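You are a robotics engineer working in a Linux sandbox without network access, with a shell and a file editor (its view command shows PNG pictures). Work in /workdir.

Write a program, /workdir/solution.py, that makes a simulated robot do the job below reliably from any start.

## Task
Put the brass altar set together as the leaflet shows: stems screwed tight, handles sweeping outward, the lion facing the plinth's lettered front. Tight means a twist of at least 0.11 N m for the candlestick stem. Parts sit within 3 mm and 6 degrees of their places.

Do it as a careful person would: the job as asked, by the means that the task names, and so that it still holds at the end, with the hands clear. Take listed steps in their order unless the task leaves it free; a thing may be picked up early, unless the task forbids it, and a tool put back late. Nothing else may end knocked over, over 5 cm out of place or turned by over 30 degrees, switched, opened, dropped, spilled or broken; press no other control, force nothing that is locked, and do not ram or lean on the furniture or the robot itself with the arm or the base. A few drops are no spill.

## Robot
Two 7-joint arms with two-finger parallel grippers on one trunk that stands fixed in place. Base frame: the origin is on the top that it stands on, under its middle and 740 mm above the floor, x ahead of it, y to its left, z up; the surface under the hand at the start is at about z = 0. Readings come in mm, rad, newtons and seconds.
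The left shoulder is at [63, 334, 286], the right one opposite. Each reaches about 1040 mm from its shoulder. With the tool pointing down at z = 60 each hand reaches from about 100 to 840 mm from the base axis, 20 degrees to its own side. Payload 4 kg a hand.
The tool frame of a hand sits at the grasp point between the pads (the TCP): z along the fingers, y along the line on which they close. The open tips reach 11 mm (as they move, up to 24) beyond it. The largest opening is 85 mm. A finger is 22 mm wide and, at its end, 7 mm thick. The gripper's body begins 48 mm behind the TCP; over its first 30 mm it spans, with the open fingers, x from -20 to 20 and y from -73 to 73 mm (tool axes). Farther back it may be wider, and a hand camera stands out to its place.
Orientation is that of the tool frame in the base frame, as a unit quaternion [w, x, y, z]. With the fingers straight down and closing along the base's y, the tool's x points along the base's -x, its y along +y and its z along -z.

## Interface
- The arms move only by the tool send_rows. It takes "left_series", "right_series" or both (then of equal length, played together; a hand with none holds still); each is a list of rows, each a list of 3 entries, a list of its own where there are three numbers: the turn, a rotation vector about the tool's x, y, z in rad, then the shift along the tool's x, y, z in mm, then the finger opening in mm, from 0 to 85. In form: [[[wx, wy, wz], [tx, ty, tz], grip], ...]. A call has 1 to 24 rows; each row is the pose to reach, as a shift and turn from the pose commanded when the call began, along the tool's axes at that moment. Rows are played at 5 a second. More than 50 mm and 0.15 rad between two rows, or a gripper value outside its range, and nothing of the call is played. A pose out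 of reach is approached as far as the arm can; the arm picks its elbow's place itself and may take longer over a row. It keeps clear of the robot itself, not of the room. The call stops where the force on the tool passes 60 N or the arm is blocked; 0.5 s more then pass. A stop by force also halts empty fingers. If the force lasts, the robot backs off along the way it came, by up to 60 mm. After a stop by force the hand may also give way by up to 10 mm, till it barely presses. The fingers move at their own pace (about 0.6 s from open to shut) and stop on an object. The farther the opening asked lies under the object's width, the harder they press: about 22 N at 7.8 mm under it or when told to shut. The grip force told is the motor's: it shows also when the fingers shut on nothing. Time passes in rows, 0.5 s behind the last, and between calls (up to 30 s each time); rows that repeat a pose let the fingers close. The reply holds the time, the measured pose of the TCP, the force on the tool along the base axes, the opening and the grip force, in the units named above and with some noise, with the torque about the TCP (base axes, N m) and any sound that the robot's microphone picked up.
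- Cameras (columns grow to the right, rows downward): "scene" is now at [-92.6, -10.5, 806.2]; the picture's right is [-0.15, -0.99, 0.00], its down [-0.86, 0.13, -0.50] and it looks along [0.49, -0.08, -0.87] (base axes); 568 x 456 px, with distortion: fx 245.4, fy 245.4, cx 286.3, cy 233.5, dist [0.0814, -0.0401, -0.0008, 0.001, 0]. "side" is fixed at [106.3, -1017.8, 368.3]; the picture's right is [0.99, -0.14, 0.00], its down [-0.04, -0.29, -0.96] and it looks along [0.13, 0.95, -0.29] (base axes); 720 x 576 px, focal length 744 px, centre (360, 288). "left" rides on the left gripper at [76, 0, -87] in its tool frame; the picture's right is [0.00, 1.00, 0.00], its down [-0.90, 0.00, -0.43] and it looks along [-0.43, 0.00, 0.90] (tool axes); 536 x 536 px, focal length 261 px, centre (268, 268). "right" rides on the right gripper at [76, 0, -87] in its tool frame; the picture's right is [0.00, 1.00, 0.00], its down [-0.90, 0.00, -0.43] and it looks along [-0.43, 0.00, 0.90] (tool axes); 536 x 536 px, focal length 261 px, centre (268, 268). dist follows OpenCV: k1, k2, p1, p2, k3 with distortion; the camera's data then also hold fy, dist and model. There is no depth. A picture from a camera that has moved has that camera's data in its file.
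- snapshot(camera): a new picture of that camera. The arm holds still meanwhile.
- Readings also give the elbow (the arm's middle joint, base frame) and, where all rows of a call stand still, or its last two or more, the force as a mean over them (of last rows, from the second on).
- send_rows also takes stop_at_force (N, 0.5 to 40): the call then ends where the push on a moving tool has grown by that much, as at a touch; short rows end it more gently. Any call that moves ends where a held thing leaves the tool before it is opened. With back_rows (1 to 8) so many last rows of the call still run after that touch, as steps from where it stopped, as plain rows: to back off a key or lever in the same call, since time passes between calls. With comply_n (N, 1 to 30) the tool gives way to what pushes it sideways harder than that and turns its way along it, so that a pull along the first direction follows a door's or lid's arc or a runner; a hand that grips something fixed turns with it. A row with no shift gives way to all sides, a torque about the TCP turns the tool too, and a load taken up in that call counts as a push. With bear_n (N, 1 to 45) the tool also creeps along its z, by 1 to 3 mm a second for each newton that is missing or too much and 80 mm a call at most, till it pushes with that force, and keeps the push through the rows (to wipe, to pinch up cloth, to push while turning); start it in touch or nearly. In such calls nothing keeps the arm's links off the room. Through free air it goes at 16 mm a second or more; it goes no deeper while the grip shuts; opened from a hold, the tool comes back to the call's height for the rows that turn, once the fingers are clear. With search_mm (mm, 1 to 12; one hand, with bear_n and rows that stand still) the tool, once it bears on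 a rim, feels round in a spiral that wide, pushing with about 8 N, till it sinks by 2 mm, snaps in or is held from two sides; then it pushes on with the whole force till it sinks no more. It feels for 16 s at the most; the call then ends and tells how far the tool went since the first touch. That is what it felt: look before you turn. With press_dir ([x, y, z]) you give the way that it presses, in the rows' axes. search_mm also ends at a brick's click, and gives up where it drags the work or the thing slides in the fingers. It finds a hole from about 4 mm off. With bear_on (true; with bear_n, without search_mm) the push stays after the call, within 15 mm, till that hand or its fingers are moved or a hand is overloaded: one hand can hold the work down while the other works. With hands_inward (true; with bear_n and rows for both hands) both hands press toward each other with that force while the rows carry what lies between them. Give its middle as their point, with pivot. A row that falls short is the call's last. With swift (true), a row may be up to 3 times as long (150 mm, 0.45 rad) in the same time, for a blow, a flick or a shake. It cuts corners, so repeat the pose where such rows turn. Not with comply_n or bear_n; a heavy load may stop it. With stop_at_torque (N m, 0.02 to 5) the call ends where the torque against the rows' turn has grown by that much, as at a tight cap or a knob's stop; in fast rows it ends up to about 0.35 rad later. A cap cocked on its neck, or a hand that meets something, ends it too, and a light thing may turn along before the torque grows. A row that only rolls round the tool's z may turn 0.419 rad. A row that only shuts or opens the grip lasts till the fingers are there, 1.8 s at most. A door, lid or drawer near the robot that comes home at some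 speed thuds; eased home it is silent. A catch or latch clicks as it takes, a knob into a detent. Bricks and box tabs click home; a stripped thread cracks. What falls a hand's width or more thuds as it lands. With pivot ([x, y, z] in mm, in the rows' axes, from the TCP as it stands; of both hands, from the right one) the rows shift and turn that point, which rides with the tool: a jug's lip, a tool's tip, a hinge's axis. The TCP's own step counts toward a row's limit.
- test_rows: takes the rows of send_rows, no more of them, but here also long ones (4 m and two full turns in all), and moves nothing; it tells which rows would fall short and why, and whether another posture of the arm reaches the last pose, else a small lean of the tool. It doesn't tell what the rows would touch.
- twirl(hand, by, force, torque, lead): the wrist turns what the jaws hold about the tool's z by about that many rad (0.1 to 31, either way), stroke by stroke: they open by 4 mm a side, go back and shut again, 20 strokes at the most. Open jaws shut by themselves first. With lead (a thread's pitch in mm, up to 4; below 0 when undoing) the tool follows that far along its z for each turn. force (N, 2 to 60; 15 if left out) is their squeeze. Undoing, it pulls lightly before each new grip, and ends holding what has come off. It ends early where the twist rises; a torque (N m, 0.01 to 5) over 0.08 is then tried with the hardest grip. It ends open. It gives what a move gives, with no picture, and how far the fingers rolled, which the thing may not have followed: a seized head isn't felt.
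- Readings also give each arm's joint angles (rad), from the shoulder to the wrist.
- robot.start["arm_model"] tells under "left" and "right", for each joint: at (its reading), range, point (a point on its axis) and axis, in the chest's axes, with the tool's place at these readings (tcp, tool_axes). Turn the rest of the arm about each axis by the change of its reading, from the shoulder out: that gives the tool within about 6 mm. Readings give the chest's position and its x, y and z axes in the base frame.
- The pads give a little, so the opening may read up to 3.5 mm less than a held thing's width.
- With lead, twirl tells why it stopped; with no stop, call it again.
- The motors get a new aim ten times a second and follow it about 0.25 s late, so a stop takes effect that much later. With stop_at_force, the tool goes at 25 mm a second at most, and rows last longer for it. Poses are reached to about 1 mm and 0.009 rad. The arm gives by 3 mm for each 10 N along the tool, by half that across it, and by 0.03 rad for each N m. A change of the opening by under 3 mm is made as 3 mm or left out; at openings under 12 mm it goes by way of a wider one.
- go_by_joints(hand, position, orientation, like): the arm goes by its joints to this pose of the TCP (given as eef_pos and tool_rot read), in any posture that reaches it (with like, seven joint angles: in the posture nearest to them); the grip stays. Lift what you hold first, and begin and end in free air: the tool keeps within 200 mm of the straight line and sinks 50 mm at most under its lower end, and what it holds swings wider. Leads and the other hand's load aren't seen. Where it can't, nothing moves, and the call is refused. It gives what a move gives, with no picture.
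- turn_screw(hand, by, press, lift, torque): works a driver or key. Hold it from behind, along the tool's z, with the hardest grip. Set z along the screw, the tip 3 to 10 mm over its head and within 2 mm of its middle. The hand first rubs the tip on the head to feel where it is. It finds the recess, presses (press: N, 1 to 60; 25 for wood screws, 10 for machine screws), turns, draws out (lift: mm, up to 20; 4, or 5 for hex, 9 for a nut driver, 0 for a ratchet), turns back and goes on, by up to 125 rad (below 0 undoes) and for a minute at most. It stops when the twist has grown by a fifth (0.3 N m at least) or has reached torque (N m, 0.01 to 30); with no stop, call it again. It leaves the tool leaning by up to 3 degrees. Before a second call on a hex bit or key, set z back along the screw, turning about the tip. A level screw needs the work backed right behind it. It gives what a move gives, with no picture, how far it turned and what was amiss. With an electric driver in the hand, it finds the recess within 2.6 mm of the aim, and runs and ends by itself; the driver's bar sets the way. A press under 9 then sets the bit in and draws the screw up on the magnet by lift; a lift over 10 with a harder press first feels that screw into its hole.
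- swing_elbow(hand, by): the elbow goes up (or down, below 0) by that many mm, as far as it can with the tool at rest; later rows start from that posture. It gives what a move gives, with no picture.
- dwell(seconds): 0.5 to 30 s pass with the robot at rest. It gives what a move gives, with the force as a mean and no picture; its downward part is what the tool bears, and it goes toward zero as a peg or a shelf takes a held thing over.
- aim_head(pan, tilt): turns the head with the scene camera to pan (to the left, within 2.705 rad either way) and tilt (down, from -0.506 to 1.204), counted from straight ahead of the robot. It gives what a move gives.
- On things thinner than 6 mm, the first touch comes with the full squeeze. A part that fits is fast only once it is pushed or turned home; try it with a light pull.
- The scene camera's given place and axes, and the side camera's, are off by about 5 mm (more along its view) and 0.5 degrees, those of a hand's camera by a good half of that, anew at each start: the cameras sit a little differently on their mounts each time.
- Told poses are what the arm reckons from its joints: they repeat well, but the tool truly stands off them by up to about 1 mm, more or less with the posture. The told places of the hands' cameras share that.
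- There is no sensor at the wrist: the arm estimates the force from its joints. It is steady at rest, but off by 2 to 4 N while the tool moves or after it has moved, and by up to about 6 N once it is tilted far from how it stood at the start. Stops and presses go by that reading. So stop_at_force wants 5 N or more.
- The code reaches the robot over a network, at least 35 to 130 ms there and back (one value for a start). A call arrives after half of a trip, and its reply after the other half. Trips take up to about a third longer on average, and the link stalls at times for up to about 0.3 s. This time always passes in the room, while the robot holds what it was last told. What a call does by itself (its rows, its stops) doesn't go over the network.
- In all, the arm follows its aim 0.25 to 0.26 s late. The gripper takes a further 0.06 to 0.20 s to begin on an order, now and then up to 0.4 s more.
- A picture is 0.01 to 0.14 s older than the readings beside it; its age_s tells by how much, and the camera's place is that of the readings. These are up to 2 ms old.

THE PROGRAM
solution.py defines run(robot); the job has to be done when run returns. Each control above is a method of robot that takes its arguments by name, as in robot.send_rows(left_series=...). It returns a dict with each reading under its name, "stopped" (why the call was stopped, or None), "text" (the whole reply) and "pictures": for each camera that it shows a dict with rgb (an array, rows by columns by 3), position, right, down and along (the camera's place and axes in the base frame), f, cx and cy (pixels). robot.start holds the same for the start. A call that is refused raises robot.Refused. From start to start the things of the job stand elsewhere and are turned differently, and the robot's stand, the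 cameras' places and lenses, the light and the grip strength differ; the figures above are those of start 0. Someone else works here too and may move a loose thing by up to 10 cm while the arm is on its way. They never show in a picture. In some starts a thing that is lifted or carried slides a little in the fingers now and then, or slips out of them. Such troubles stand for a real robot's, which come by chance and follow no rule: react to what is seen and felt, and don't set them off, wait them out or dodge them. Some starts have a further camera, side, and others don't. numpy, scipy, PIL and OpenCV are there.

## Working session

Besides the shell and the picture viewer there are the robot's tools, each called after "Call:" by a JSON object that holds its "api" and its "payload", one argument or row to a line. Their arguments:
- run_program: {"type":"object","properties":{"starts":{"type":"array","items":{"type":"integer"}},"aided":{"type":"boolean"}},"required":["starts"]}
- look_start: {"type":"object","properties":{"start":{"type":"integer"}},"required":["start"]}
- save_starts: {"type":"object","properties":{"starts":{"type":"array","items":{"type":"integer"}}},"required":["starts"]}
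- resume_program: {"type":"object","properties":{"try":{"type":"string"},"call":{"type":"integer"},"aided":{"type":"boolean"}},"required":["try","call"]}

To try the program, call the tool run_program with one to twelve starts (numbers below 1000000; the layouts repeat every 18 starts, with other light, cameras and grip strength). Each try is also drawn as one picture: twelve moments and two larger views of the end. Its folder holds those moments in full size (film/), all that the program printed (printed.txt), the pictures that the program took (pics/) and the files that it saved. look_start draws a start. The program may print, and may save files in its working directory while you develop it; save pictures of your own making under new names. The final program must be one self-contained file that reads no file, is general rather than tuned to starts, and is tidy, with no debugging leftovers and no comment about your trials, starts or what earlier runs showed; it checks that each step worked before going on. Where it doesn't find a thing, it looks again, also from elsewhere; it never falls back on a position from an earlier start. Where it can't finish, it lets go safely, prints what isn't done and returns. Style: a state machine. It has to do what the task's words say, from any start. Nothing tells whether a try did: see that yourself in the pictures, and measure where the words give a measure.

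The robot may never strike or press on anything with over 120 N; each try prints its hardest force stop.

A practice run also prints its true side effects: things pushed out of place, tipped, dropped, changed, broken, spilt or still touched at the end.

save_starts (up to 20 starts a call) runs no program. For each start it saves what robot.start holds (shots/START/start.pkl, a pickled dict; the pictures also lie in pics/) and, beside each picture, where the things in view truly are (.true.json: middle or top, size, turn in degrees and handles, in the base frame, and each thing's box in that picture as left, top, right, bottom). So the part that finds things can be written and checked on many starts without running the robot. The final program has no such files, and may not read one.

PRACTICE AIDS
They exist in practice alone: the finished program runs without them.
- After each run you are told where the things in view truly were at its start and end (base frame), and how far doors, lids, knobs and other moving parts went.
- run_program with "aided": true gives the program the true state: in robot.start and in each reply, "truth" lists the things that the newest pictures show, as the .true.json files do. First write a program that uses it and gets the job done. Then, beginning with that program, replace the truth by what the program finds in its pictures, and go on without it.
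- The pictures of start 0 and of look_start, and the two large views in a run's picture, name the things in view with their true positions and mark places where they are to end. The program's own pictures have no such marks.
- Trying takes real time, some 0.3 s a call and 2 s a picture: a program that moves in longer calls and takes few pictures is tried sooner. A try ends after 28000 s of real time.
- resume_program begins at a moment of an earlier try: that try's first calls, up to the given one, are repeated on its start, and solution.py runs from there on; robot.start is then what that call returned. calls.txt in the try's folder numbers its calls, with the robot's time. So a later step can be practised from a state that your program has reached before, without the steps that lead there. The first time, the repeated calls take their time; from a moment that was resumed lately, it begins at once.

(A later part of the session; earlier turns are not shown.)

```bash
cd /workdir; cat src/f_plan.py
```

```text
# ---------------------------------------------------------------- seats, grasps and the choice among them

SPARES = (14.0, 7.0)        # how much wider than a part the fingers open, in the open and in a tight spot
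STAND_OFFS = (90, 35, 0)    # how far back from a grasp the hand looks at the part
HOVERS = (32, 12)           # how far over a seat's entry the hand looks at it
RETREAT = 40                # how far it draws back from a part that it has let go
SHOVE = 50                  # how far it pushes a part that it can't get its fingers round
ALL_ROUND, ACROSS = np.arange(12) * np.pi / 6, (-np.pi / 2, np.pi / 2)

# Where a part can be held: a frame between the pads, the width there, how far the tips may pass it, the bearings of
# the hand about its z (at 0 the fingers close along its y), the least and most pitch from over its z, and a cost.
HOLDS = {
    "urn": [(shift(z=100.5), 52, 17, ALL_ROUND, (0, 2.4), 0),
            *((leg @ shift(z=10.4), 14, 8, ALL_ROUND, (1.3, 3.2), 3) for leg in LEGS)],
    "handle": [(shift(2, 0, 34), 12, 27, (0, np.pi), (0, 1.6), 0),
               (pose((-0.95, 0, 29.3), (0, 0.18, 0)), 15, 6, ACROSS, (0.5, 1.1), 0),
               *((pose((x, 0, z), (0, slant, 0)), width, 4, ACROSS, (0.5, 2.7), cost) for x, z, slant, width, cost in (
                   (-1.5, 21, 0, 16.5, 1), (-1.1, 8, -0.17, 16.5, 1.3), (5.2, 41.7, 0.56, 20, 1.5),
                   (17, 52.7, 1.17, 16.2, 2.5), (0, -7, 0, 8, 3), (7.4, 24.8, 1.77, 73.5, 3)))],
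    "lid": [(shift(0, -1.5, 52), 18.7, 24, ACROSS, (0, 2.4), 0), (shift(z=7.6), 53, 8, ALL_ROUND, (0, 2.4), 2)],
    "stem": [(shift(z=75), 21.8, 11, (0,), (0, 0), 0), (shift(z=37), 27, 9, (0,), (0, 2.7), 0)],
    "pan": [(shift(z=8.5), 54, 6.5, (0,), (0, 1.3), 0), (shift(z=6), 54, 6, (0,), (0, 3.2), 1)],
    "socket": [(shift(z=25), 26.8, 12, (0,), (0, 3.2), 0), (shift(z=15), 22.6, 6, (0,), (1.5, 3.2), 1)],
}

# Shallower ways to hold it: how far the tips pass the frame, how far it lies off the pads' middle, and a cost.
BITES = [(3, 0, 0.8), (5, 6.5, 1.2), (5, -6.5, 1.2), (3, 7.5, 2), (3, -7.5, 2), (2.4, 8.4, 2.3), (2.4, -8.4, 2.3)]

# The tilts (degrees) at which a part is set down for a better grasp, best first; from the middling ones it rights itself.
STAGES = {"urn": (0, 70, 90, 114), "handle": (), "lid": (0, 25), "stem": (0,), "pan": (0, 50, 65, 78), "socket": (0, 86)}


class Seat:
    """A place for a part: at an offset from the thing in another seat, or on the table if there is none.

    The part enters it from above, depth mm before it is home. If it is free, the part may face any way.
    """

    def __init__(self, kind, under=None, offset=np.eye(4), depth=0.0, free=False, cost=0.0):
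        self.kind, self.under, self.offset, self.depth, self.cost = kind, under, offset, depth, cost
        self.turns = TURNS if free else TURNS[:1]
        self.threaded = kind == "stem" and under is not None
        self.part, self.tried, self.tight = None, False, False

    @property
    def T(self):
        return self.offset if self.under is None else self.under.part.T @ self.offset

    def holds(self, part):
        """Whether a part sits in it, within what the task allows."""
        off = inverse(self.T) @ part.T
        angle = lean_of(off) if self.kind in ROUND else norm(turn_of(off))
        return norm(part.middle - place(self.T, part.shape.middle)) < 2.5 and angle < 0.08


def altar_seats(plinth):
    """The seats of the parts, in the leaflet's order."""
    urn = Seat("urn", plinth, shift(z=PLINTH_TOP - PIN_LENGTH), PIN_LENGTH)
    handles = [Seat("handle", urn, spin(z=turn) @ shift(LUG_X, 0, LUG_TOP), TENON_LENGTH) for turn in (0, np.pi)]
    lid = Seat("lid", urn, shift(z=URN_TOP - PLUG_LENGTH), PLUG_LENGTH)
    stems = [Seat("stem", plinth, shift(x, 0, FOOT_TOP), STUD_LENGTH, True) for x in (-FOOT_X, FOOT_X)]
    pans = [Seat("pan", stem, shift(z=STEM_SHOULDER), PEG_LENGTH, True) for stem in stems]
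    sockets = [Seat("socket", pan, shift(z=PAN_FLOOR), PEG_LENGTH - PAN_FLOOR, True) for pan in pans]
    return [urn, *handles, lid, *stems, *pans, *sockets]


def slot_seats(stand, parts):
    """The seats that the stand offers to a handle: its empty slots, facing any of four ways."""
    holder = Seat("stand")
    holder.part = stand
    return [Seat("handle", holder, inverse(stand.T) @ slot @ turn, TENON_LENGTH)
            for slot in empty_slots(stand.T, parts) for turn in QUARTERS]


class Grasp:
    """A pose of the tool in a part's frame, the point of the part between the pads, its width there, and the opening."""

    def __init__(self, T, point, width, opening, cost):
        self.T, self.point, self.width, self.opening, self.cost = T, point, width, opening, cost
        self.shut, self.open = gripper(width), gripper(opening)
        self.coaxial = T[2, 2] < -0.999 and norm(T[:2, 3]) < 0.1


@functools.cache
def gripper(opening):
    return Gripper(opening)


@functools.cache
def grasps(kind):
    """The grasps of a part in which only the pads touch it, cheapest first: from deep ones to those with a pad's corner."""
    cloud, found = SHAPES[kind].cloud, []
    for frame, width, depth, bearings, (least, most), cost in HOLDS[kind]:
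        pitches = [pitch for pitch in np.arange(-12, 13) * 0.26 if least <= abs(pitch) <= most]
        bites = [(depth, 0, 0), (0.6 * depth, 0, 0.3), *BITES]
        for bearing, pitch, (past, aside, surcharge) in itertools.product(bearings, pitches, bites):
            T = frame @ spin(z=bearing) @ TOOL_DOWN @ spin(y=pitch) @ shift(aside, 0, past - tip_reach(width))
            if gripper(width + 1.5).gap(T, cloud, 1) > 0.2:
                found += [Grasp(T, frame[:3, 3], width, min(width + spare, 85.0), cost + surcharge + 1.2 * rank)
                          for rank, spare in enumerate(SPARES) if gripper(width + spare).gap(T, cloud, 4) > 2.8]
    return sorted(found, key=lambda grasp: grasp.cost)


def cheapest(options, surcharge, best=(np.inf, None)):
    """The cost and the result of the cheapest option. Each is a pair of a cost and an item; surcharge gives the
    rest of an item's cost and its result, and is only asked for items that can still beat the best so far."""
    for cost, item in sorted(options, key=lambda option: option[0]):
        if cost >= best[0]:
            break
        more, result = surcharge(item)
        if cost + more < best[0]:
            best = (cost + more, result)
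    return best


def effort(arm, tool):
    lean = np.pi - lean_of(tool)
    return np.inf if lean > 1.15 else arm.strain(tool) + 1.5 * lean ** 2


def tightness(arm, grasp, tool, cloud, stand_off, swivel=False):
    """A cost for how near the hand comes to things, open on its own line and shut on the vertical."""
    checks = [(grasp.open, tool @ shift(z=-share * stand_off)) for share in (0, 0.25, 0.55, 1)]
    checks += [(grasp.shut, lifted(tool, height)) for height in (0, 25, 55)]
    if min(grasp.shut.lowest(tool), grasp.open.lowest(tool)) < 1.2 or not all(np.isfinite(arm.strain(T)) for _, T in checks):
        return np.inf
    if swivel:
        checks += [(grasp.open, tool @ turn) for turn in TURNS[::2]]
    gap = 14.0
    for hand, T in checks:
        gap = hand.gap(T, cloud, gap)
        if gap < 2:
            return np.inf
    return ((14 - gap) / 8) ** 2 + (max(0.0, 20 - grasp.open.lowest(tool, 2)) / 15) ** 2 * 0.2


def landings(arm, grasp, grip, seats):
    """The options, with their costs, for bringing a part to one of the seats; grip is the tool's pose on the part."""
    places = [(seat, turn) for seat in seats if grasp.coaxial or not seat.threaded for turn in seat.turns]
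    return [(seat.cost + effort(arm, seat.T @ turn @ grip), (seat, turn)) for seat, turn in places]


def best_landing(arm, grasp, grip, options, cloud):
    """The cost of the best of these options, and its seat with the part's turn in it."""
    def surcharge(landing):
        seat, turn = landing
        return tightness(arm, grasp, seat.T @ turn @ grip, cloud, RETREAT, seat.threaded), landing

    return cheapest(options, surcharge)


class Job:
    """One move of a part: the arm, the grasp, the tool's pose on the part, and the seats that it may go to.

    A part that is only pushed along has no seats, but the tool's stroke.
    """

    def __init__(self, arm, part, grasp, grip, seats=(), stroke=None):
        self.arm, self.part, self.grasp, self.grip, self.seats, self.stroke = arm, part, grasp, grip, seats, stroke
        self.seat, self.turn, self.hold, self.tries, self.given_up = None, None, grip, 0, False
        self.key = (arm.name, part.kind, *np.round(self.pick[:3, 1:3] * 2).ravel())

    @property
    def pick(self):
        return self.part.T @ self.grip

    @property
    def held(self):
        return self.part.base is self.arm

    @property
    def height(self):
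        """How far the part is above its place in the seat."""
        return self.part.T[2, 3] - self.seat.T[2, 3]

    @property
    def swung(self):
        """Whether the part has turned in the fingers since its seat was chosen."""
        return lean_of(self.hold @ self.part.local) > 0.15

    def over(self, height):
        """The tool's pose with the held part so high over its seat's entry."""
        return lifted(self.seat.T @ self.turn @ inverse(self.part.local), self.seat.depth + height)

    def choose_seat(self, cloud):
        """Take the best seat for the way that the part now sits in the fingers; tells whether there is one."""
        self.hold = inverse(self.part.local)
        options = landings(self.arm, self.grasp, self.hold, self.seats)
        landing = best_landing(self.arm, self.grasp, self.hold, options, cloud)[1]
        self.seat, self.turn = landing or (None, None)
        return landing is not None


def best_job(arms, part, seats, cloud_for, setbacks):
    """The cost of the best way to take a part to one of the seats, and that job. Ways that went wrong cost more."""
    def options(tier):
        for arm, grasp in itertools.product(arms, tier):
            grips = [turn @ grasp.T for turn in (TURNS if part.kind in ROUND else TURNS[:1])]
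            jobs = [Job(arm, part, grasp, grip, seats) for grip in grips if abs((part.T @ grip)[2, 1]) < 0.3]
            picks = [(effort(arm, job.pick) + 5 * job.pick[2, 1] ** 2 + 1.5 * setbacks[job.key], job) for job in jobs]
            floor = min((cost for cost, _ in picks), default=np.inf)
            if floor + grasp.cost < best[0]:
                lands = landings(arm, grasp, grasp.T, seats)
                floor += min((cost for cost, _ in lands), default=np.inf)
                yield floor + grasp.cost, (floor, arm, grasp, picks, lands)

    def surcharge(option):
        floor, arm, grasp, picks, lands = option
        pick, job = cheapest(picks, lambda job: (tightness(arm, grasp, job.pick, clouds[arm], STAND_OFFS[0]), job))
        land = best_landing(arm, grasp, grasp.T, lands, clouds[arm])[0] if job else np.inf
        return pick + land - floor, job

    best, clouds = (np.inf, None), {arm: cloud_for(arm, part) for arm in arms}
    for cost, tier in itertools.groupby(grasps(part.kind), key=lambda grasp: grasp.cost):
        if cost < best[0]:
            best = cheapest(options(tier), surcharge, best)
    return best


def best_shove(arm, part, cloud, setbacks):
    """The cost of the best way for an arm to push a part toward more room with shut fingers, and that job."""
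    def options():
        for way in (turn[:3, 0] for turn in TURNS):
            gaps = [around.query(own + share * SHOVE * way)[0].min() for share in np.linspace(0, 1, 6)]
            if min(gaps) > min(gaps[0], 5) - 1:
                goal, across = part.middle + SHOVE * way, np.cross(UP, way)
                room = around.query([goal, goal + 60 * UP, goal + 150 * UP])[0].min()
                cost = (max(0.0, 130 - room) / 30) ** 2 + abs(goal[0] - 300) / 100
                for rank, aside in enumerate(np.percentile((own - part.middle) @ across, (50, 15, 85))):
                    for ease, tool in tools:
                        yield cost + ease + min(rank, 1), (pose(aside * across) @ tool, way)

    def surcharge(option):
        tool, way = option
        back = next(back for back in range(10, 400, 4) if fist.shut.gap(pose(-back * way) @ tool, own, 6) > 5)
        start, stroke = pose(-back * way) @ tool, (SHOVE + 5) * way
        job = Job(arm, part, fist, inverse(part.T) @ start, stroke=stroke)
        cost = tightness(arm, fist, start, everything, STAND_OFFS[0]) + 1.5 * setbacks[job.key]
        if np.isfinite(cost):
            cost += max(tightness(arm, fist, pose(share * stroke) @ start, cloud, RETREAT) for share in (0.3, 0.65, 1))
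        return cost, job

    own, around = place(part.T, part.shape.cloud), cKDTree(cloud[cloud[:, 2] > part.bottom + 2])
    fist, everything = Grasp(np.eye(4), part.shape.middle, 0.0, 0.0, 0.0), np.vstack([cloud, own])
    tools = [pose(part.middle, (0, 0, bearing)) @ TOOL_DOWN @ spin(y=lean) @ roll @ shift(z=-tip_reach(0))
             for bearing, lean, roll in itertools.product(ALL_ROUND, (0, 0.45, 0.9), QUARTERS) if lean or roll is QUARTERS[0]]
    tools = [(effort(arm, tool), lifted(tool, part.bottom + 3 - fist.shut.lowest(tool))) for tool in tools]
    return cheapest(options(), surcharge)


def stages(part):
    """The poses in which a part may be set down on the table, best first; if it lies tipped over, last as it is.

    A handle that lies on its edge is easier to take once it has toppled onto its face.
    """
    x, y, _ = -part.T[2, :3]
    tilt, bearing = np.degrees([lean_of(part.T), np.arctan2(y, x)])
    if tilt < 20:
        return rests(part.kind, STAGES[part.kind] or (55, 0))
    on_edge = part.kind == "handle" and abs(part.T[2, 1]) < 0.5
    toppling = rests(part.kind, (tilt,), (bearing - 45, bearing + 45) if on_edge else ())
    return [*rests(part.kind, STAGES[part.kind], (bearing,)), *toppling, *rests(part.kind, (tilt,), (bearing,))]


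def table_seats(part, rest, arms, cloud, count=8):
    """Places on the table for a part in such a pose, where there is room to take it up again from over its top."""
    tilt = lean_of(rest)
    around, upright, seats = cKDTree(cloud), tilt < 0.01, []
    for x, y, turn in itertools.product(range(180, 421, 30), range(-450, 451, 30), TURNS[:1] if upright else TURNS[::2]):
        T = shift(x, y) @ turn @ rest
        middle, way = place(T, part.shape.middle), -(turn @ spin(y=min(tilt / 2, 0.95)))[:3, 2]
        room = around.query([middle, middle - 110 * way, middle - 220 * way])[0] - [part.shape.radius, 50, 50]
        if room.min() > 10:
            ease = min(effort(arm, pose(middle, arm.posture(middle, way)[2])) for arm in arms)
            cost = 2 * ease + norm(part.middle[:2] - (x, y)) / 500 + (max(0.0, 60 - room.min()) / 40) ** 2
            seats.append(Seat(part.kind, offset=T, free=upright or part.kind in ROUND, cost=cost))
    chosen = []
    for seat in sorted(seats, key=lambda seat: seat.cost):
        if len(chosen) < count and np.isfinite(seat.cost) and all(distance(seat.T, other.T) > 70 for other in chosen):
            chosen.append(seat)
    return chosen
```

```bash
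cd /workdir; sed -n 1,290p src/g_assembly.py
```

```text
# ---------------------------------------------------------------- the state machine

SWEEPS = [((320, 520), (330, 310), (310, 100)), ((230, 580), (390, 430), (390, 190), (270, 30))]
NUDGES = (0, 0, 1.3, -1.3, 2.6, -2.6)
TWIST, THREAD_PITCH, THREAD_LENGTH = 0.17, 1.0, 4.0
MOST_STATES, MOST_SETBACKS, MOST_SURVEYS, MOST_INSPECTIONS = 800, 40, 10, 4


def upright(x, y, z, yaw):
    return pose((x, y, z), (0, 0, yaw)) @ TOOL_DOWN


class Assembly:
    """Each state is a method that does one step, checks it, and gives the next state."""

    def __init__(self, robot):
        self.robot = robot
        self.arms = [Arm(robot, name) for name in HANDS]
        self.plinth = Seat("plinth")
        self.seats = altar_seats(self.plinth)
        self.leaflets, self.loose, self.phantoms, self.stand = [], [], [], None
        self.views, self.spot, self.job, self.calibrated = [], None, None, False
        self.surveys, self.inspections, self.setbacks = 0, 0, collections.Counter()

    def run(self):
        state = self.begin
        for _ in range(MOST_STATES):
            try:
                state = state()
            except (Setback, ValueError, self.robot.Refused) as trouble:
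                print(f"{state.__name__}: {trouble}")
                self.setbacks[self.job and self.job.key] += 1
                state = self.recover
            if state is None:
                break

    # ------------------------------------------------------------ what is known

    @property
    def things(self):
        seated = [seat.part for seat in (self.plinth, *self.seats)]
        return [thing for thing in (*seated, self.stand, *self.loose, *self.leaflets) if thing]

    @property
    def open_seats(self):
        return [seat for seat in self.seats if seat.part is None]

    @property
    def missing(self):
        """The kinds of the parts that are neither in their seats nor known to lie anywhere."""
        wanted = collections.Counter(seat.kind for seat in self.open_seats)
        return list((wanted - collections.Counter(part.kind for part in self.loose)).elements())

    def cloud(self, arm, without=None):
        """Points on all that an arm's hand has to keep off: the things, the head's pole, and both arms' columns."""
        clouds = [place(thing.T, thing.shape.cloud) for thing in besides(self.things, without)]
        for other in self.arms:
            clouds += [column(*other.shoulder[:2], 48, 0, 190),
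                       column(*other.shoulder[:2], 62, 190, 345 if other is arm else 750)]
        return np.vstack([*clouds, column(*POLE, 60, 0, 800)])

    def locate(self, thing, views):
        """Fit a thing to the pictures, beginning with what it stands on; tells how well they bear it out."""
        root = [thing, *thing.bases][-1]
        if root.level:
            root.T = lifted(root.T, -root.bottom)
        if root in self.loose:
            return evidence(thing, views, self.things)
        for seat in self.seats:
            if seat.part:
                seat.part.T = seat.T
        start, tries = root.T, []
        for freedom, reaches, handicap in ((NUDGED, MEDIUM, 0), (ON_TABLE, COARSE, 0.08)):
            root.T = start
            tries.append((fit(root, views, freedom, reaches, self.things) - handicap, root.T))
        share, root.T = max(tries, key=lambda entry: entry[0])
        return share if thing is root else fit(thing, views, IN_PLACE, FINE, self.things)

    def judge(self, seat, views):
        """Note a part that the pictures show in an open seat: as done if it is home, else as loose."""
        home = Thing(seat.kind, seat.T)
        self.loose = [part for part in self.loose if part.kind != seat.kind or norm(part.middle - home.middle) > 25]
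        part = detect_seated(seat, views, self.things) or detect_astray(seat, views, self.things)
        if part and seat.holds(part) and seat.tight == seat.threaded:
            seat.part = Thing(seat.kind, seat.T, seat.under.part)
        elif part:
            print(f"the {seat.kind} is in its seat, but not home")
            self.loose.append(part)
        return part is not None

    def look_at(self, seat):
        """Close pictures of a seat, with what it is on fitted to them."""
        views = self.look_around(place(seat.T, SHAPES[seat.kind].middle), 110)
        self.locate(seat.under.part, views)
        return views

    def found_in(self, seats):
        """Whether a lost part turns up in one of these seats."""
        return any(self.judge(seat, self.look_at(seat)) for seat in seats if seat.tried and seat.under.part)

    def confirmed(self, seat, views):
        part = detect_seated(seat, views, besides(self.things, seat.part))
        return part is not None and seat.holds(part)

    def measure_load(self):
        """See how the part sits in the fingers; gives the picture, with the part screened off."""
        job, view = self.job, self.job.arm.look()
        before = job.part.T
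        share = detect_load(job.part, job.grasp.point, view, self.things)
        if job.part.kind == "handle" and lean_of(inverse(before) @ job.part.T) > 0.2:
            # Too little of a handle shows between the pads to tell how far it has swung; it is taken to hang lower.
            job.part.T, share = lifted(before, -15), 0.0
        if job.arm.width < 3 or (share < 0.25 and not job.given_up):
            raise Setback(f"the {job.part.kind} has slipped")
        view.screens.append(Thing(job.part.kind, job.part.T))
        return view

    # ------------------------------------------------------------ getting about

    def fly(self, arm, goal, load=None):
        """Go high over everything to a goal; a hand that is down among the things first finds its way out."""
        if arm.aim[2, 3] < 240:
            hand, cloud = Gripper(arm.width, load), self.cloud(arm)
            hub = arm.before(arm.aim[1, 3], arm.angles(arm.aim)[0][6])
            if not arm.take_first(routes(arm, arm.aim, hub, hand, cloud, (20, 12))):
                arm.take_first(reversed(list(ascents(arm.aim, FLIGHT_HEIGHT, hand, cloud))))
        arm.fly(goal)

    def park(self, arm):
        if not arm.parked:
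            self.fly(arm, upright(130, 700 * arm.side, 400, np.pi + 1.2 * arm.side))
            arm.parked = True

    def make_ready(self, arm, goal, load=None):
        """Clear the other arm away, and bring this one high up on the way to a goal, with its elbow up."""
        self.park(*besides(self.arms, arm))
        self.fly(arm, arm.before(goal[1, 3], arm.angles(goal)[0][6]), load)

    def travel(self, arm, goal, load=None):
        """Go to a goal on a free path; if the arm can't follow any from its posture, from a fresh one high up."""
        def ways():
            task = (arm, arm.aim, goal, Gripper(arm.width, load), self.cloud(arm))
            return itertools.chain(low_routes(*task), routes(*task, (25, 12))) if load else routes(*task, (20, 12))

        step = 20 if load else 32
        if not arm.take_first(ways(), step):
            self.make_ready(arm, goal, load)
            if not arm.take_first(ways(), step):
                raise Setback("no free way")

    def look_around(self, spot, reach):
        """Pictures of a spot from several sides, by the arm that is at work if it can get there."""
        for arm in sorted(self.arms, key=lambda arm: arm.parked):
            goals, views = viewpoints(arm, spot, reach, self.cloud(arm)), []
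            if goals and arm.parked:
                self.make_ready(arm, goals[0])
            for goal in goals:
                with contextlib.suppress(Setback):
                    self.travel(arm, goal)
                    views.append(arm.look())
            if views:
                return views
        raise Setback("no place to look from")

    # ------------------------------------------------------------ states: finding things

    def begin(self):
        for arm in self.arms:
            arm.rise()
        return self.survey

    def survey(self):
        """Look over the whole table with both hands, from other places each time, and find the plinth."""
        self.job, self.views = None, []
        self.surveys += 1
        if self.surveys > MOST_SURVEYS:
            return None
        for arm, other in (self.arms, self.arms[::-1]):
            self.park(other)
            for x, y in SWEEPS[(self.surveys - 1) % len(SWEEPS)]:
                self.fly(arm, upright(x, arm.side * y, FLIGHT_HEIGHT, np.pi) @ spin(y=0.2))
                self.views.append(arm.look())
        T = detect_plinth(self.views, self.plinth.part, [seat.part for seat in self.seats if seat.part])
        if T is None:
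            return self.survey
        self.plinth.part = self.plinth.part or Thing("plinth", T)
        self.plinth.part.T = T
        return self.identify if self.calibrated else self.calibrate

    def calibrate(self):
        """Find how the cameras sit on their mounts from views of the plinth, and where the leaflets stand."""
        plinth = self.plinth.part
        for arm in self.arms:
            self.park(arm)
        self.robot.aim_head(pan=0.0, tilt=1.0)
        overview = View(self.robot.snapshot(camera="scene")["pictures"]["scene"])
        fit(Thing("plinth", plinth.T), [overview], FIXED, COARSE, mount=overview.mount)
        self.leaflets = detect_leaflets(overview)
        for arm in self.arms:
            position, cloud = np.array([min(plinth.T[0, 3], 340), plinth.T[1, 3], 170]), self.cloud(arm)
            middle = pose(position, arm.posture(position, -UP)[2])
            goals = [goal for goal in (middle @ spin(z=roll) for roll in (-2.4, -0.8, 0.8, 2.4))
                     if np.isfinite(arm.strain(goal)) and gripper(85.0).gap(goal, cloud) > 15]
            self.make_ready(arm, goals[0] if goals else middle)
            for goal in goals:
                self.travel(arm, goal)
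                self.views.append(arm.look())
            fit(Thing("plinth", plinth.T), [view for view in self.views if view.mount is arm.mount],
                (*ON_TABLE[:5], 1e-4), COARSE + FINE, mount=arm.mount)
        fit(plinth, self.views, ON_TABLE, COARSE)
        self.calibrated = True
        return self.identify

    def examine(self):
        """Take a close look round the spot where a part was put down or lost."""
        self.job = None
        if self.found_in(seat for seat in self.open_seats if seat.under.part and norm((seat.T[:3, 3] - self.spot)[:2]) < 45):
            return self.choose
        self.views = self.look_around(self.spot, 150)
        plinth = self.plinth.part
        if norm((self.spot - plinth.middle)[:2]) < 200 and self.locate(plinth, self.views) < 0.35:
            return self.survey
        return self.identify

    def identify(self):
        """Bring what is known of the loose parts up to date with the latest pictures."""
        views, untouched = self.views, not any(seat.tried for seat in self.seats) and not self.setbacks
        gone = [thing for thing in (self.stand, *self.loose) if thing and contrast(thing, views, self.things) < 0.3]
        self.loose = [part for part in self.loose if part not in gone and part.base not in gone]
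        if self.stand in gone:
            self.stand = None
        flips = (0,) if self.stand else (0, np.pi)
        wanted = self.missing * untouched + ["rack", "stand"] * (self.stand is None)
        for thing in detect(views, wanted, self.things, LAID_OUT):
            if thing.kind in self.missing:
                self.loose.append(thing)
            elif self.stand is None:
                self.stand = Thing("stand", facing(thing.T, views, SLOT_MARKS, lambda view: -view.colour[..., 0]))
        if self.stand and "handle" in self.missing:
            self.loose += detect_handles(self.stand, views, self.things, flips)[:self.missing.count("handle")]
        self.loose += detect(views, self.missing, [*self.things, *self.phantoms], ANYHOW)
        return self.choose

    # ------------------------------------------------------------ states: taking a part

    def choose(self):
        """Plan the next move: a part to its seat if the hand can get there, else to a handier pose or place."""
        self.job = None
        if not self.open_seats:
            return self.inspect
        if self.setbacks.total() > MOST_SETBACKS:
            return None
        kind = self.open_seats[0].kind
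        seats = [seat for seat in self.open_seats if seat.kind == kind]
        parts = [part for part in self.loose if part.kind == kind]
        if not parts:
            print(f"no {kind} found; looking again")
            return self.choose if self.found_in(seats) else self.survey
        pairs = [(part, seat) for part in parts for seat in seats if kind == "handle" or lean_of(part.T) < 0.3]
        begun = [(part, seat) for part, seat in pairs if distance(part.T, seat.T) < 20]
        self.job = self.direct_job(begun or pairs) or self.staging_job(parts, seats) or self.shoving_job(parts)
        if self.job is None:
            raise Setback(f"no way to take the {kind}")
        return self.approach

    def direct_job(self, pairs):
        """The best job for one of these pairs of a part and a seat, counting what the other part will then cost."""
        def with_sequel(job):
            moves = [(part, [seat]) for part, seat in pairs if part is not job.part and seat not in job.seats]
            return self.cost_after(job.part, job.seats[0], moves), job

        return cheapest([self.plan(part, [seat]) for part, seat in pairs], with_sequel)[1]

    def staging_job(self, parts, goals):
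        """The job that gives one of the parts the best pose that it can, at a place from which it gets on well."""
        options = {part: self.stagings(part) for part in parts}
        for rank, part in itertools.product(range(max(map(len, options.values()))), parts):
            for seats in options[part][rank:rank + 1]:
                if self.plan(part, seats)[1]:
                    lying = lean_of(seats[0].T) > 1.4
                    onward = [(part, other) for other in (options[part][:rank] if lying else []) or [goals]]
                    for seat in seats:
                        seat.cost += self.cost_after(part, seat, onward)
                    return self.plan(part, seats)[1]
        return None

    def shoving_job(self, parts):
        shoves = [best_shove(arm, part, self.cloud(arm, part), self.setbacks) for part in parts for arm in self.arms]
        return min(shoves, key=lambda shove: shove[0])[1]
```

```bash
cd /workdir; sed -n 291,560p src/g_assembly.py
```

```text
    def stagings(self, part):
        """Lists of places where a part can wait for a better grasp, the best list first."""
        cloud = self.cloud(self.arms[0], part)
        slots = [slot_seats(self.stand, self.loose)] if part.kind == "handle" and self.stand else []
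        return slots + [table_seats(part, rest, self.arms, cloud) for rest in stages(part)]

    def cost_after(self, part, seat, moves):
        """What the cheapest of the moves (each a part and seats) would cost once a part is in a seat."""
        start, part.T = part.T, seat.T
        costs = [self.plan(*move)[0] for move in moves]
        part.T = start
        return min(*costs, 15.0) if costs else 0.0

    def plan(self, part, seats):
        return best_job(self.arms, part, seats, self.cloud, self.setbacks)

    def approach(self):
        """Close in on the part, looking at it on the way; it may have been moved meanwhile."""
        job, arm, part = self.job, self.job.arm, self.job.part
        planned, views = job.pick, []
        self.make_ready(arm, planned)
        arm.set_fingers(job.grasp.opening)
        for back in STAND_OFFS:
            if views:
                arm.move([job.pick @ shift(z=-back)], step=5, stop_at_force=8)
            else:
                self.travel(arm, job.pick @ shift(z=-back))
            views.append(arm.look())
            if part.base is None and len(views) == 1:
                settle(part, views, self.things, 0.06)
            if self.locate(part, views) < 0.4:
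                if contrast(part, views, self.things) > 0.3 and self.setbacks[job.key]:
                    self.phantoms.append(part)
                raise Setback(f"the {part.kind} is not where it was")
            if distance(job.pick, planned) > 10 or norm(turn_of(inverse(planned) @ job.pick)) > 0.3:
                arm.move([arm.aim @ shift(z=back - STAND_OFFS[0])])
                return self.choose
        arm.move([job.pick], step=2, stop_at_force=8)
        return self.grasp if job.seats else self.shove

    def shove(self):
        """Push the part out of its tight spot."""
        job, arm = self.job, self.job.arm
        self.setbacks[job.key] += 1
        arm.follow([pose(job.stroke) @ arm.aim], step=3, stop_at_force=8)
        job.part.T = pose(job.stroke) @ job.part.T
        return self.recover

    def grasp(self):
        """Shut the fingers on the part and lift it."""
        job, arm, part = self.job, self.job.arm, self.job.part
        job.seat, job.turn = job.seats[0], np.eye(4)
        if job.seat.threaded and distance(part.T, job.seat.T) < STUD_LENGTH - 1.5:
            return self.screw
        arm.set_fingers(0)
        if not max(3, job.grasp.width - 6.5) < arm.width < job.grasp.width + 2.5:
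            raise Setback(f"the fingers shut at {arm.width:.1f} mm on the {part.kind}")
        self.loose.remove(part)
        part.put(part.T, arm)
        part.local = shift(y=-(part.local @ job.grip)[1, 3]) @ part.local
        arm.move([lifted(arm.aim, 25)], step=5, stop_at_force=25)
        self.measure_load()
        return self.carry

    # ------------------------------------------------------------ states: putting it in

    def carry(self):
        """Bring the part over the seat that suits the way it is held."""
        job = self.job
        if not job.choose_seat(self.cloud(job.arm)):
            raise Setback(f"the {job.part.kind} can't be set down as it is held")
        job.seat.tried = True
        self.travel(job.arm, job.over(HOVERS[0]), job.part)
        return self.align if job.seat.under else self.set_down

    def align(self):
        """Look at the part and its seat together, from two heights."""
        job, arm, views = self.job, self.job.arm, []
        for height in HOVERS:
            arm.follow([job.over(height)], step=5, stop_at_force=8)
            views.append(self.measure_load())
            if job.swung:
                return self.carry
            if self.locate(job.seat.under.part, views) < 0.3:
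                raise Setback(f"the {job.seat.under.kind} is not where it was")
        return self.insert

    def lower(self, slack, nudges):
        """Lower the part till it bears on something; tells whether it is then within slack of its place.

        While it isn't, this is tried again with each nudge along the camera's line of sight, where pictures tell least.
        A loose fit is not pressed home, as that would shake the parts that are already in.
        """
        job, arm = self.job, self.job.arm
        past = -0.4 if job.seat.under and not job.seat.threaded else 4
        for nudge in nudges:
            aside = pose(nudge * unit(np.cross(arm.aim[:3, 1], UP)))
            arm.follow([raised(arm.aim, job.over(3)[2, 3]), aside @ job.over(3)], step=4, stop_at_force=8)
            arm.follow([aside @ job.over(-job.seat.depth - past)], step=1.5, stop_at_force=6)
            if job.height > slack:
                self.measure_load()
            if job.height < slack:
                return True
        return False

    def insert(self):
        """Lower the part till it is home; if it keeps standing on the rim, feel for the hole."""
        job, arm = self.job, self.job.arm
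        job.tries += 1
        slack = 2.3 + THREAD_LENGTH * job.seat.threaded
        if not self.lower(slack, NUDGES) and job.tries > 1:
            self.lower(slack, NUDGES[:1])
            arm.play([arm.aim] * 2, bear_n=10, search_mm=4, press_dir=(-arm.aim[2, :3]).tolist())
            self.measure_load()
        if -3 < job.height < slack:
            return self.screw if job.seat.threaded else self.release
        arm.move([lifted(arm.aim, job.seat.depth + 10)], step=5, stop_at_force=25)
        if job.tries < 3:
            return self.align
        raise Setback(f"the {job.part.kind} doesn't go in")

    def screw(self):
        """Turn the stem down till it is tight. On its stud it stands by itself, so a poor hold can be mended."""
        job, arm, part, seat = self.job, self.job.arm, self.job.part, self.job.seat
        if job.held and (distance(job.pick, arm.T) > 1.5 or np.pi - lean_of(arm.T) > 0.02):
            part.put(lifted(seat.T @ job.turn, THREAD_LENGTH))
            arm.set_fingers(job.grasp.opening)
            arm.move([job.pick], step=4, stop_at_force=8)
        part.put(part.T)
        if seat.tight:
            arm.twirl(-6, 2 * TWIST, -THREAD_PITCH)
        for _ in range(5):
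            arm.twirl(25, TWIST, THREAD_PITCH)
            seat.tight = "rose to the torque" in (arm.stopped or "")
            if seat.tight:
                return self.release
        raise Setback("the stem doesn't get tight")

    def set_down(self):
        """Lower the part till it bears on the table."""
        job, arm = self.job, self.job.arm
        self.setbacks[job.key] += 1
        self.measure_load()
        if job.swung and not job.given_up:
            return self.carry
        self.lower(3, (0, 0))
        if not arm.stopped:
            arm.follow([lifted(arm.aim, -30)], step=1.5, stop_at_force=6)
        return self.release

    def release(self):
        """Let go and draw back."""
        job, arm, part = self.job, self.job.arm, self.job.part
        part.put(part.T)
        arm.set_fingers(max(arm.width + 6, job.grasp.opening))
        if abs(arm.squeeze) > 5:
            raise Setback(f"the fingers don't open from the {part.kind}")
        arm.move([arm.aim @ shift(z=-RETREAT)], step=8)
        self.spot = part.middle
        return self.check if job.seat.under else self.examine

    def check(self):
        """See from two sides whether the part sits where it was put."""
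        job, arm, seat = self.job, self.job.arm, self.job.seat
        self.loose = [*besides(self.loose, job.part), Thing(seat.kind, seat.T)]
        views, cloud = [arm.look()], self.cloud(arm)
        aside = min((lifted(arm.aim, 40) @ spin(z=roll) for roll in (1.4, -1.4)),
                    key=lambda T: arm.strain(T) - job.grasp.open.gap(T, cloud, 25))
        if np.isfinite(arm.strain(aside)) and job.grasp.open.gap(aside, cloud) > 10:
            self.travel(arm, aside)
            views.append(arm.look())
        else:
            views += self.look_at(seat)
        self.locate(seat.under.part, views)
        if not self.judge(seat, views):
            raise Setback(f"the {seat.kind} is not where it was put")
        if seat not in self.seats and seat.part:
            self.loose.append(seat.part)
        if seat not in self.seats or seat.part is None:
            self.setbacks[job.key] += 1
        return self.choose

    # ------------------------------------------------------------ states: trouble and the end

    def recover(self):
        """Put down what is still held; else get the hand clear, and look where the part has got to."""
        job = self.job
        if job is None:
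            return self.survey
        arm, part = job.arm, job.part
        if job.held:
            arm.set_fingers(0)
            if arm.width > 3:
                return self.let_go if job.given_up else self.put_back
            part.put(lifted(part.T, -part.bottom))
        self.loose = besides(self.loose, part)
        self.spot = part.middle
        arm.set_fingers(max(arm.width, job.grasp.opening))
        arm.follow([lifted(arm.aim @ shift(z=-RETREAT), 10)], step=8)
        return self.examine

    def put_back(self):
        """Find a place on the table for a part that can't go to its seat now."""
        job, arm = self.job, self.job.arm
        job.given_up = True
        arm.follow([lifted(arm.aim, 20)], step=5, stop_at_force=25)
        self.measure_load()
        cloud = self.cloud(arm)
        for rest in stages(job.part) + FALLEN[job.part.kind]:
            job.seats = table_seats(job.part, rest, self.arms, cloud)
            if job.choose_seat(cloud):
                return self.carry
        return self.let_go

    def let_go(self):
        """Lower the part straight down till it bears on something, and open the fingers there."""
        job, arm = self.job, self.job.arm
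        job.seat = Seat(job.part.kind)
        arm.follow([lifted(arm.aim, -job.part.bottom - 10)], step=3, stop_at_force=6)
        return self.release

    def inspect(self):
        """Look the whole set over once more; a part that is not home any more is done again."""
        self.inspections += 1
        if self.inspections > MOST_INSPECTIONS:
            return None
        plinth = self.plinth.part
        views = self.look_around(plinth.middle + 70 * UP, 170)
        self.locate(plinth, views)
        for seat in self.seats:
            if not self.confirmed(seat, views) and not self.confirmed(seat, self.look_at(seat)):
                print(f"the {seat.kind} seems to be out of place")
                self.spot = seat.part.middle
                for other in [other for other in self.seats if seat.part in (other.part, *other.part.bases)]:
                    other.part = None
                return self.examine
        return None

    def finish(self):
        """Take the hands clear, and say what is not done."""
        try:
            if self.job and self.job.held:
                self.let_go()()
            for arm in self.arms:
                self.park(arm)
        except (Setback, self.robot.Refused) as trouble:
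            print(f"the hands could not be taken clear: {trouble}")
        left = [seat.kind for seat in self.open_seats]
        print(f"not in place: {', '.join(left)}" if left else "the altar set is together")


def run(robot):
    assembly = Assembly(robot)
    try:
        assembly.run()
    finally:
        assembly.finish()
```

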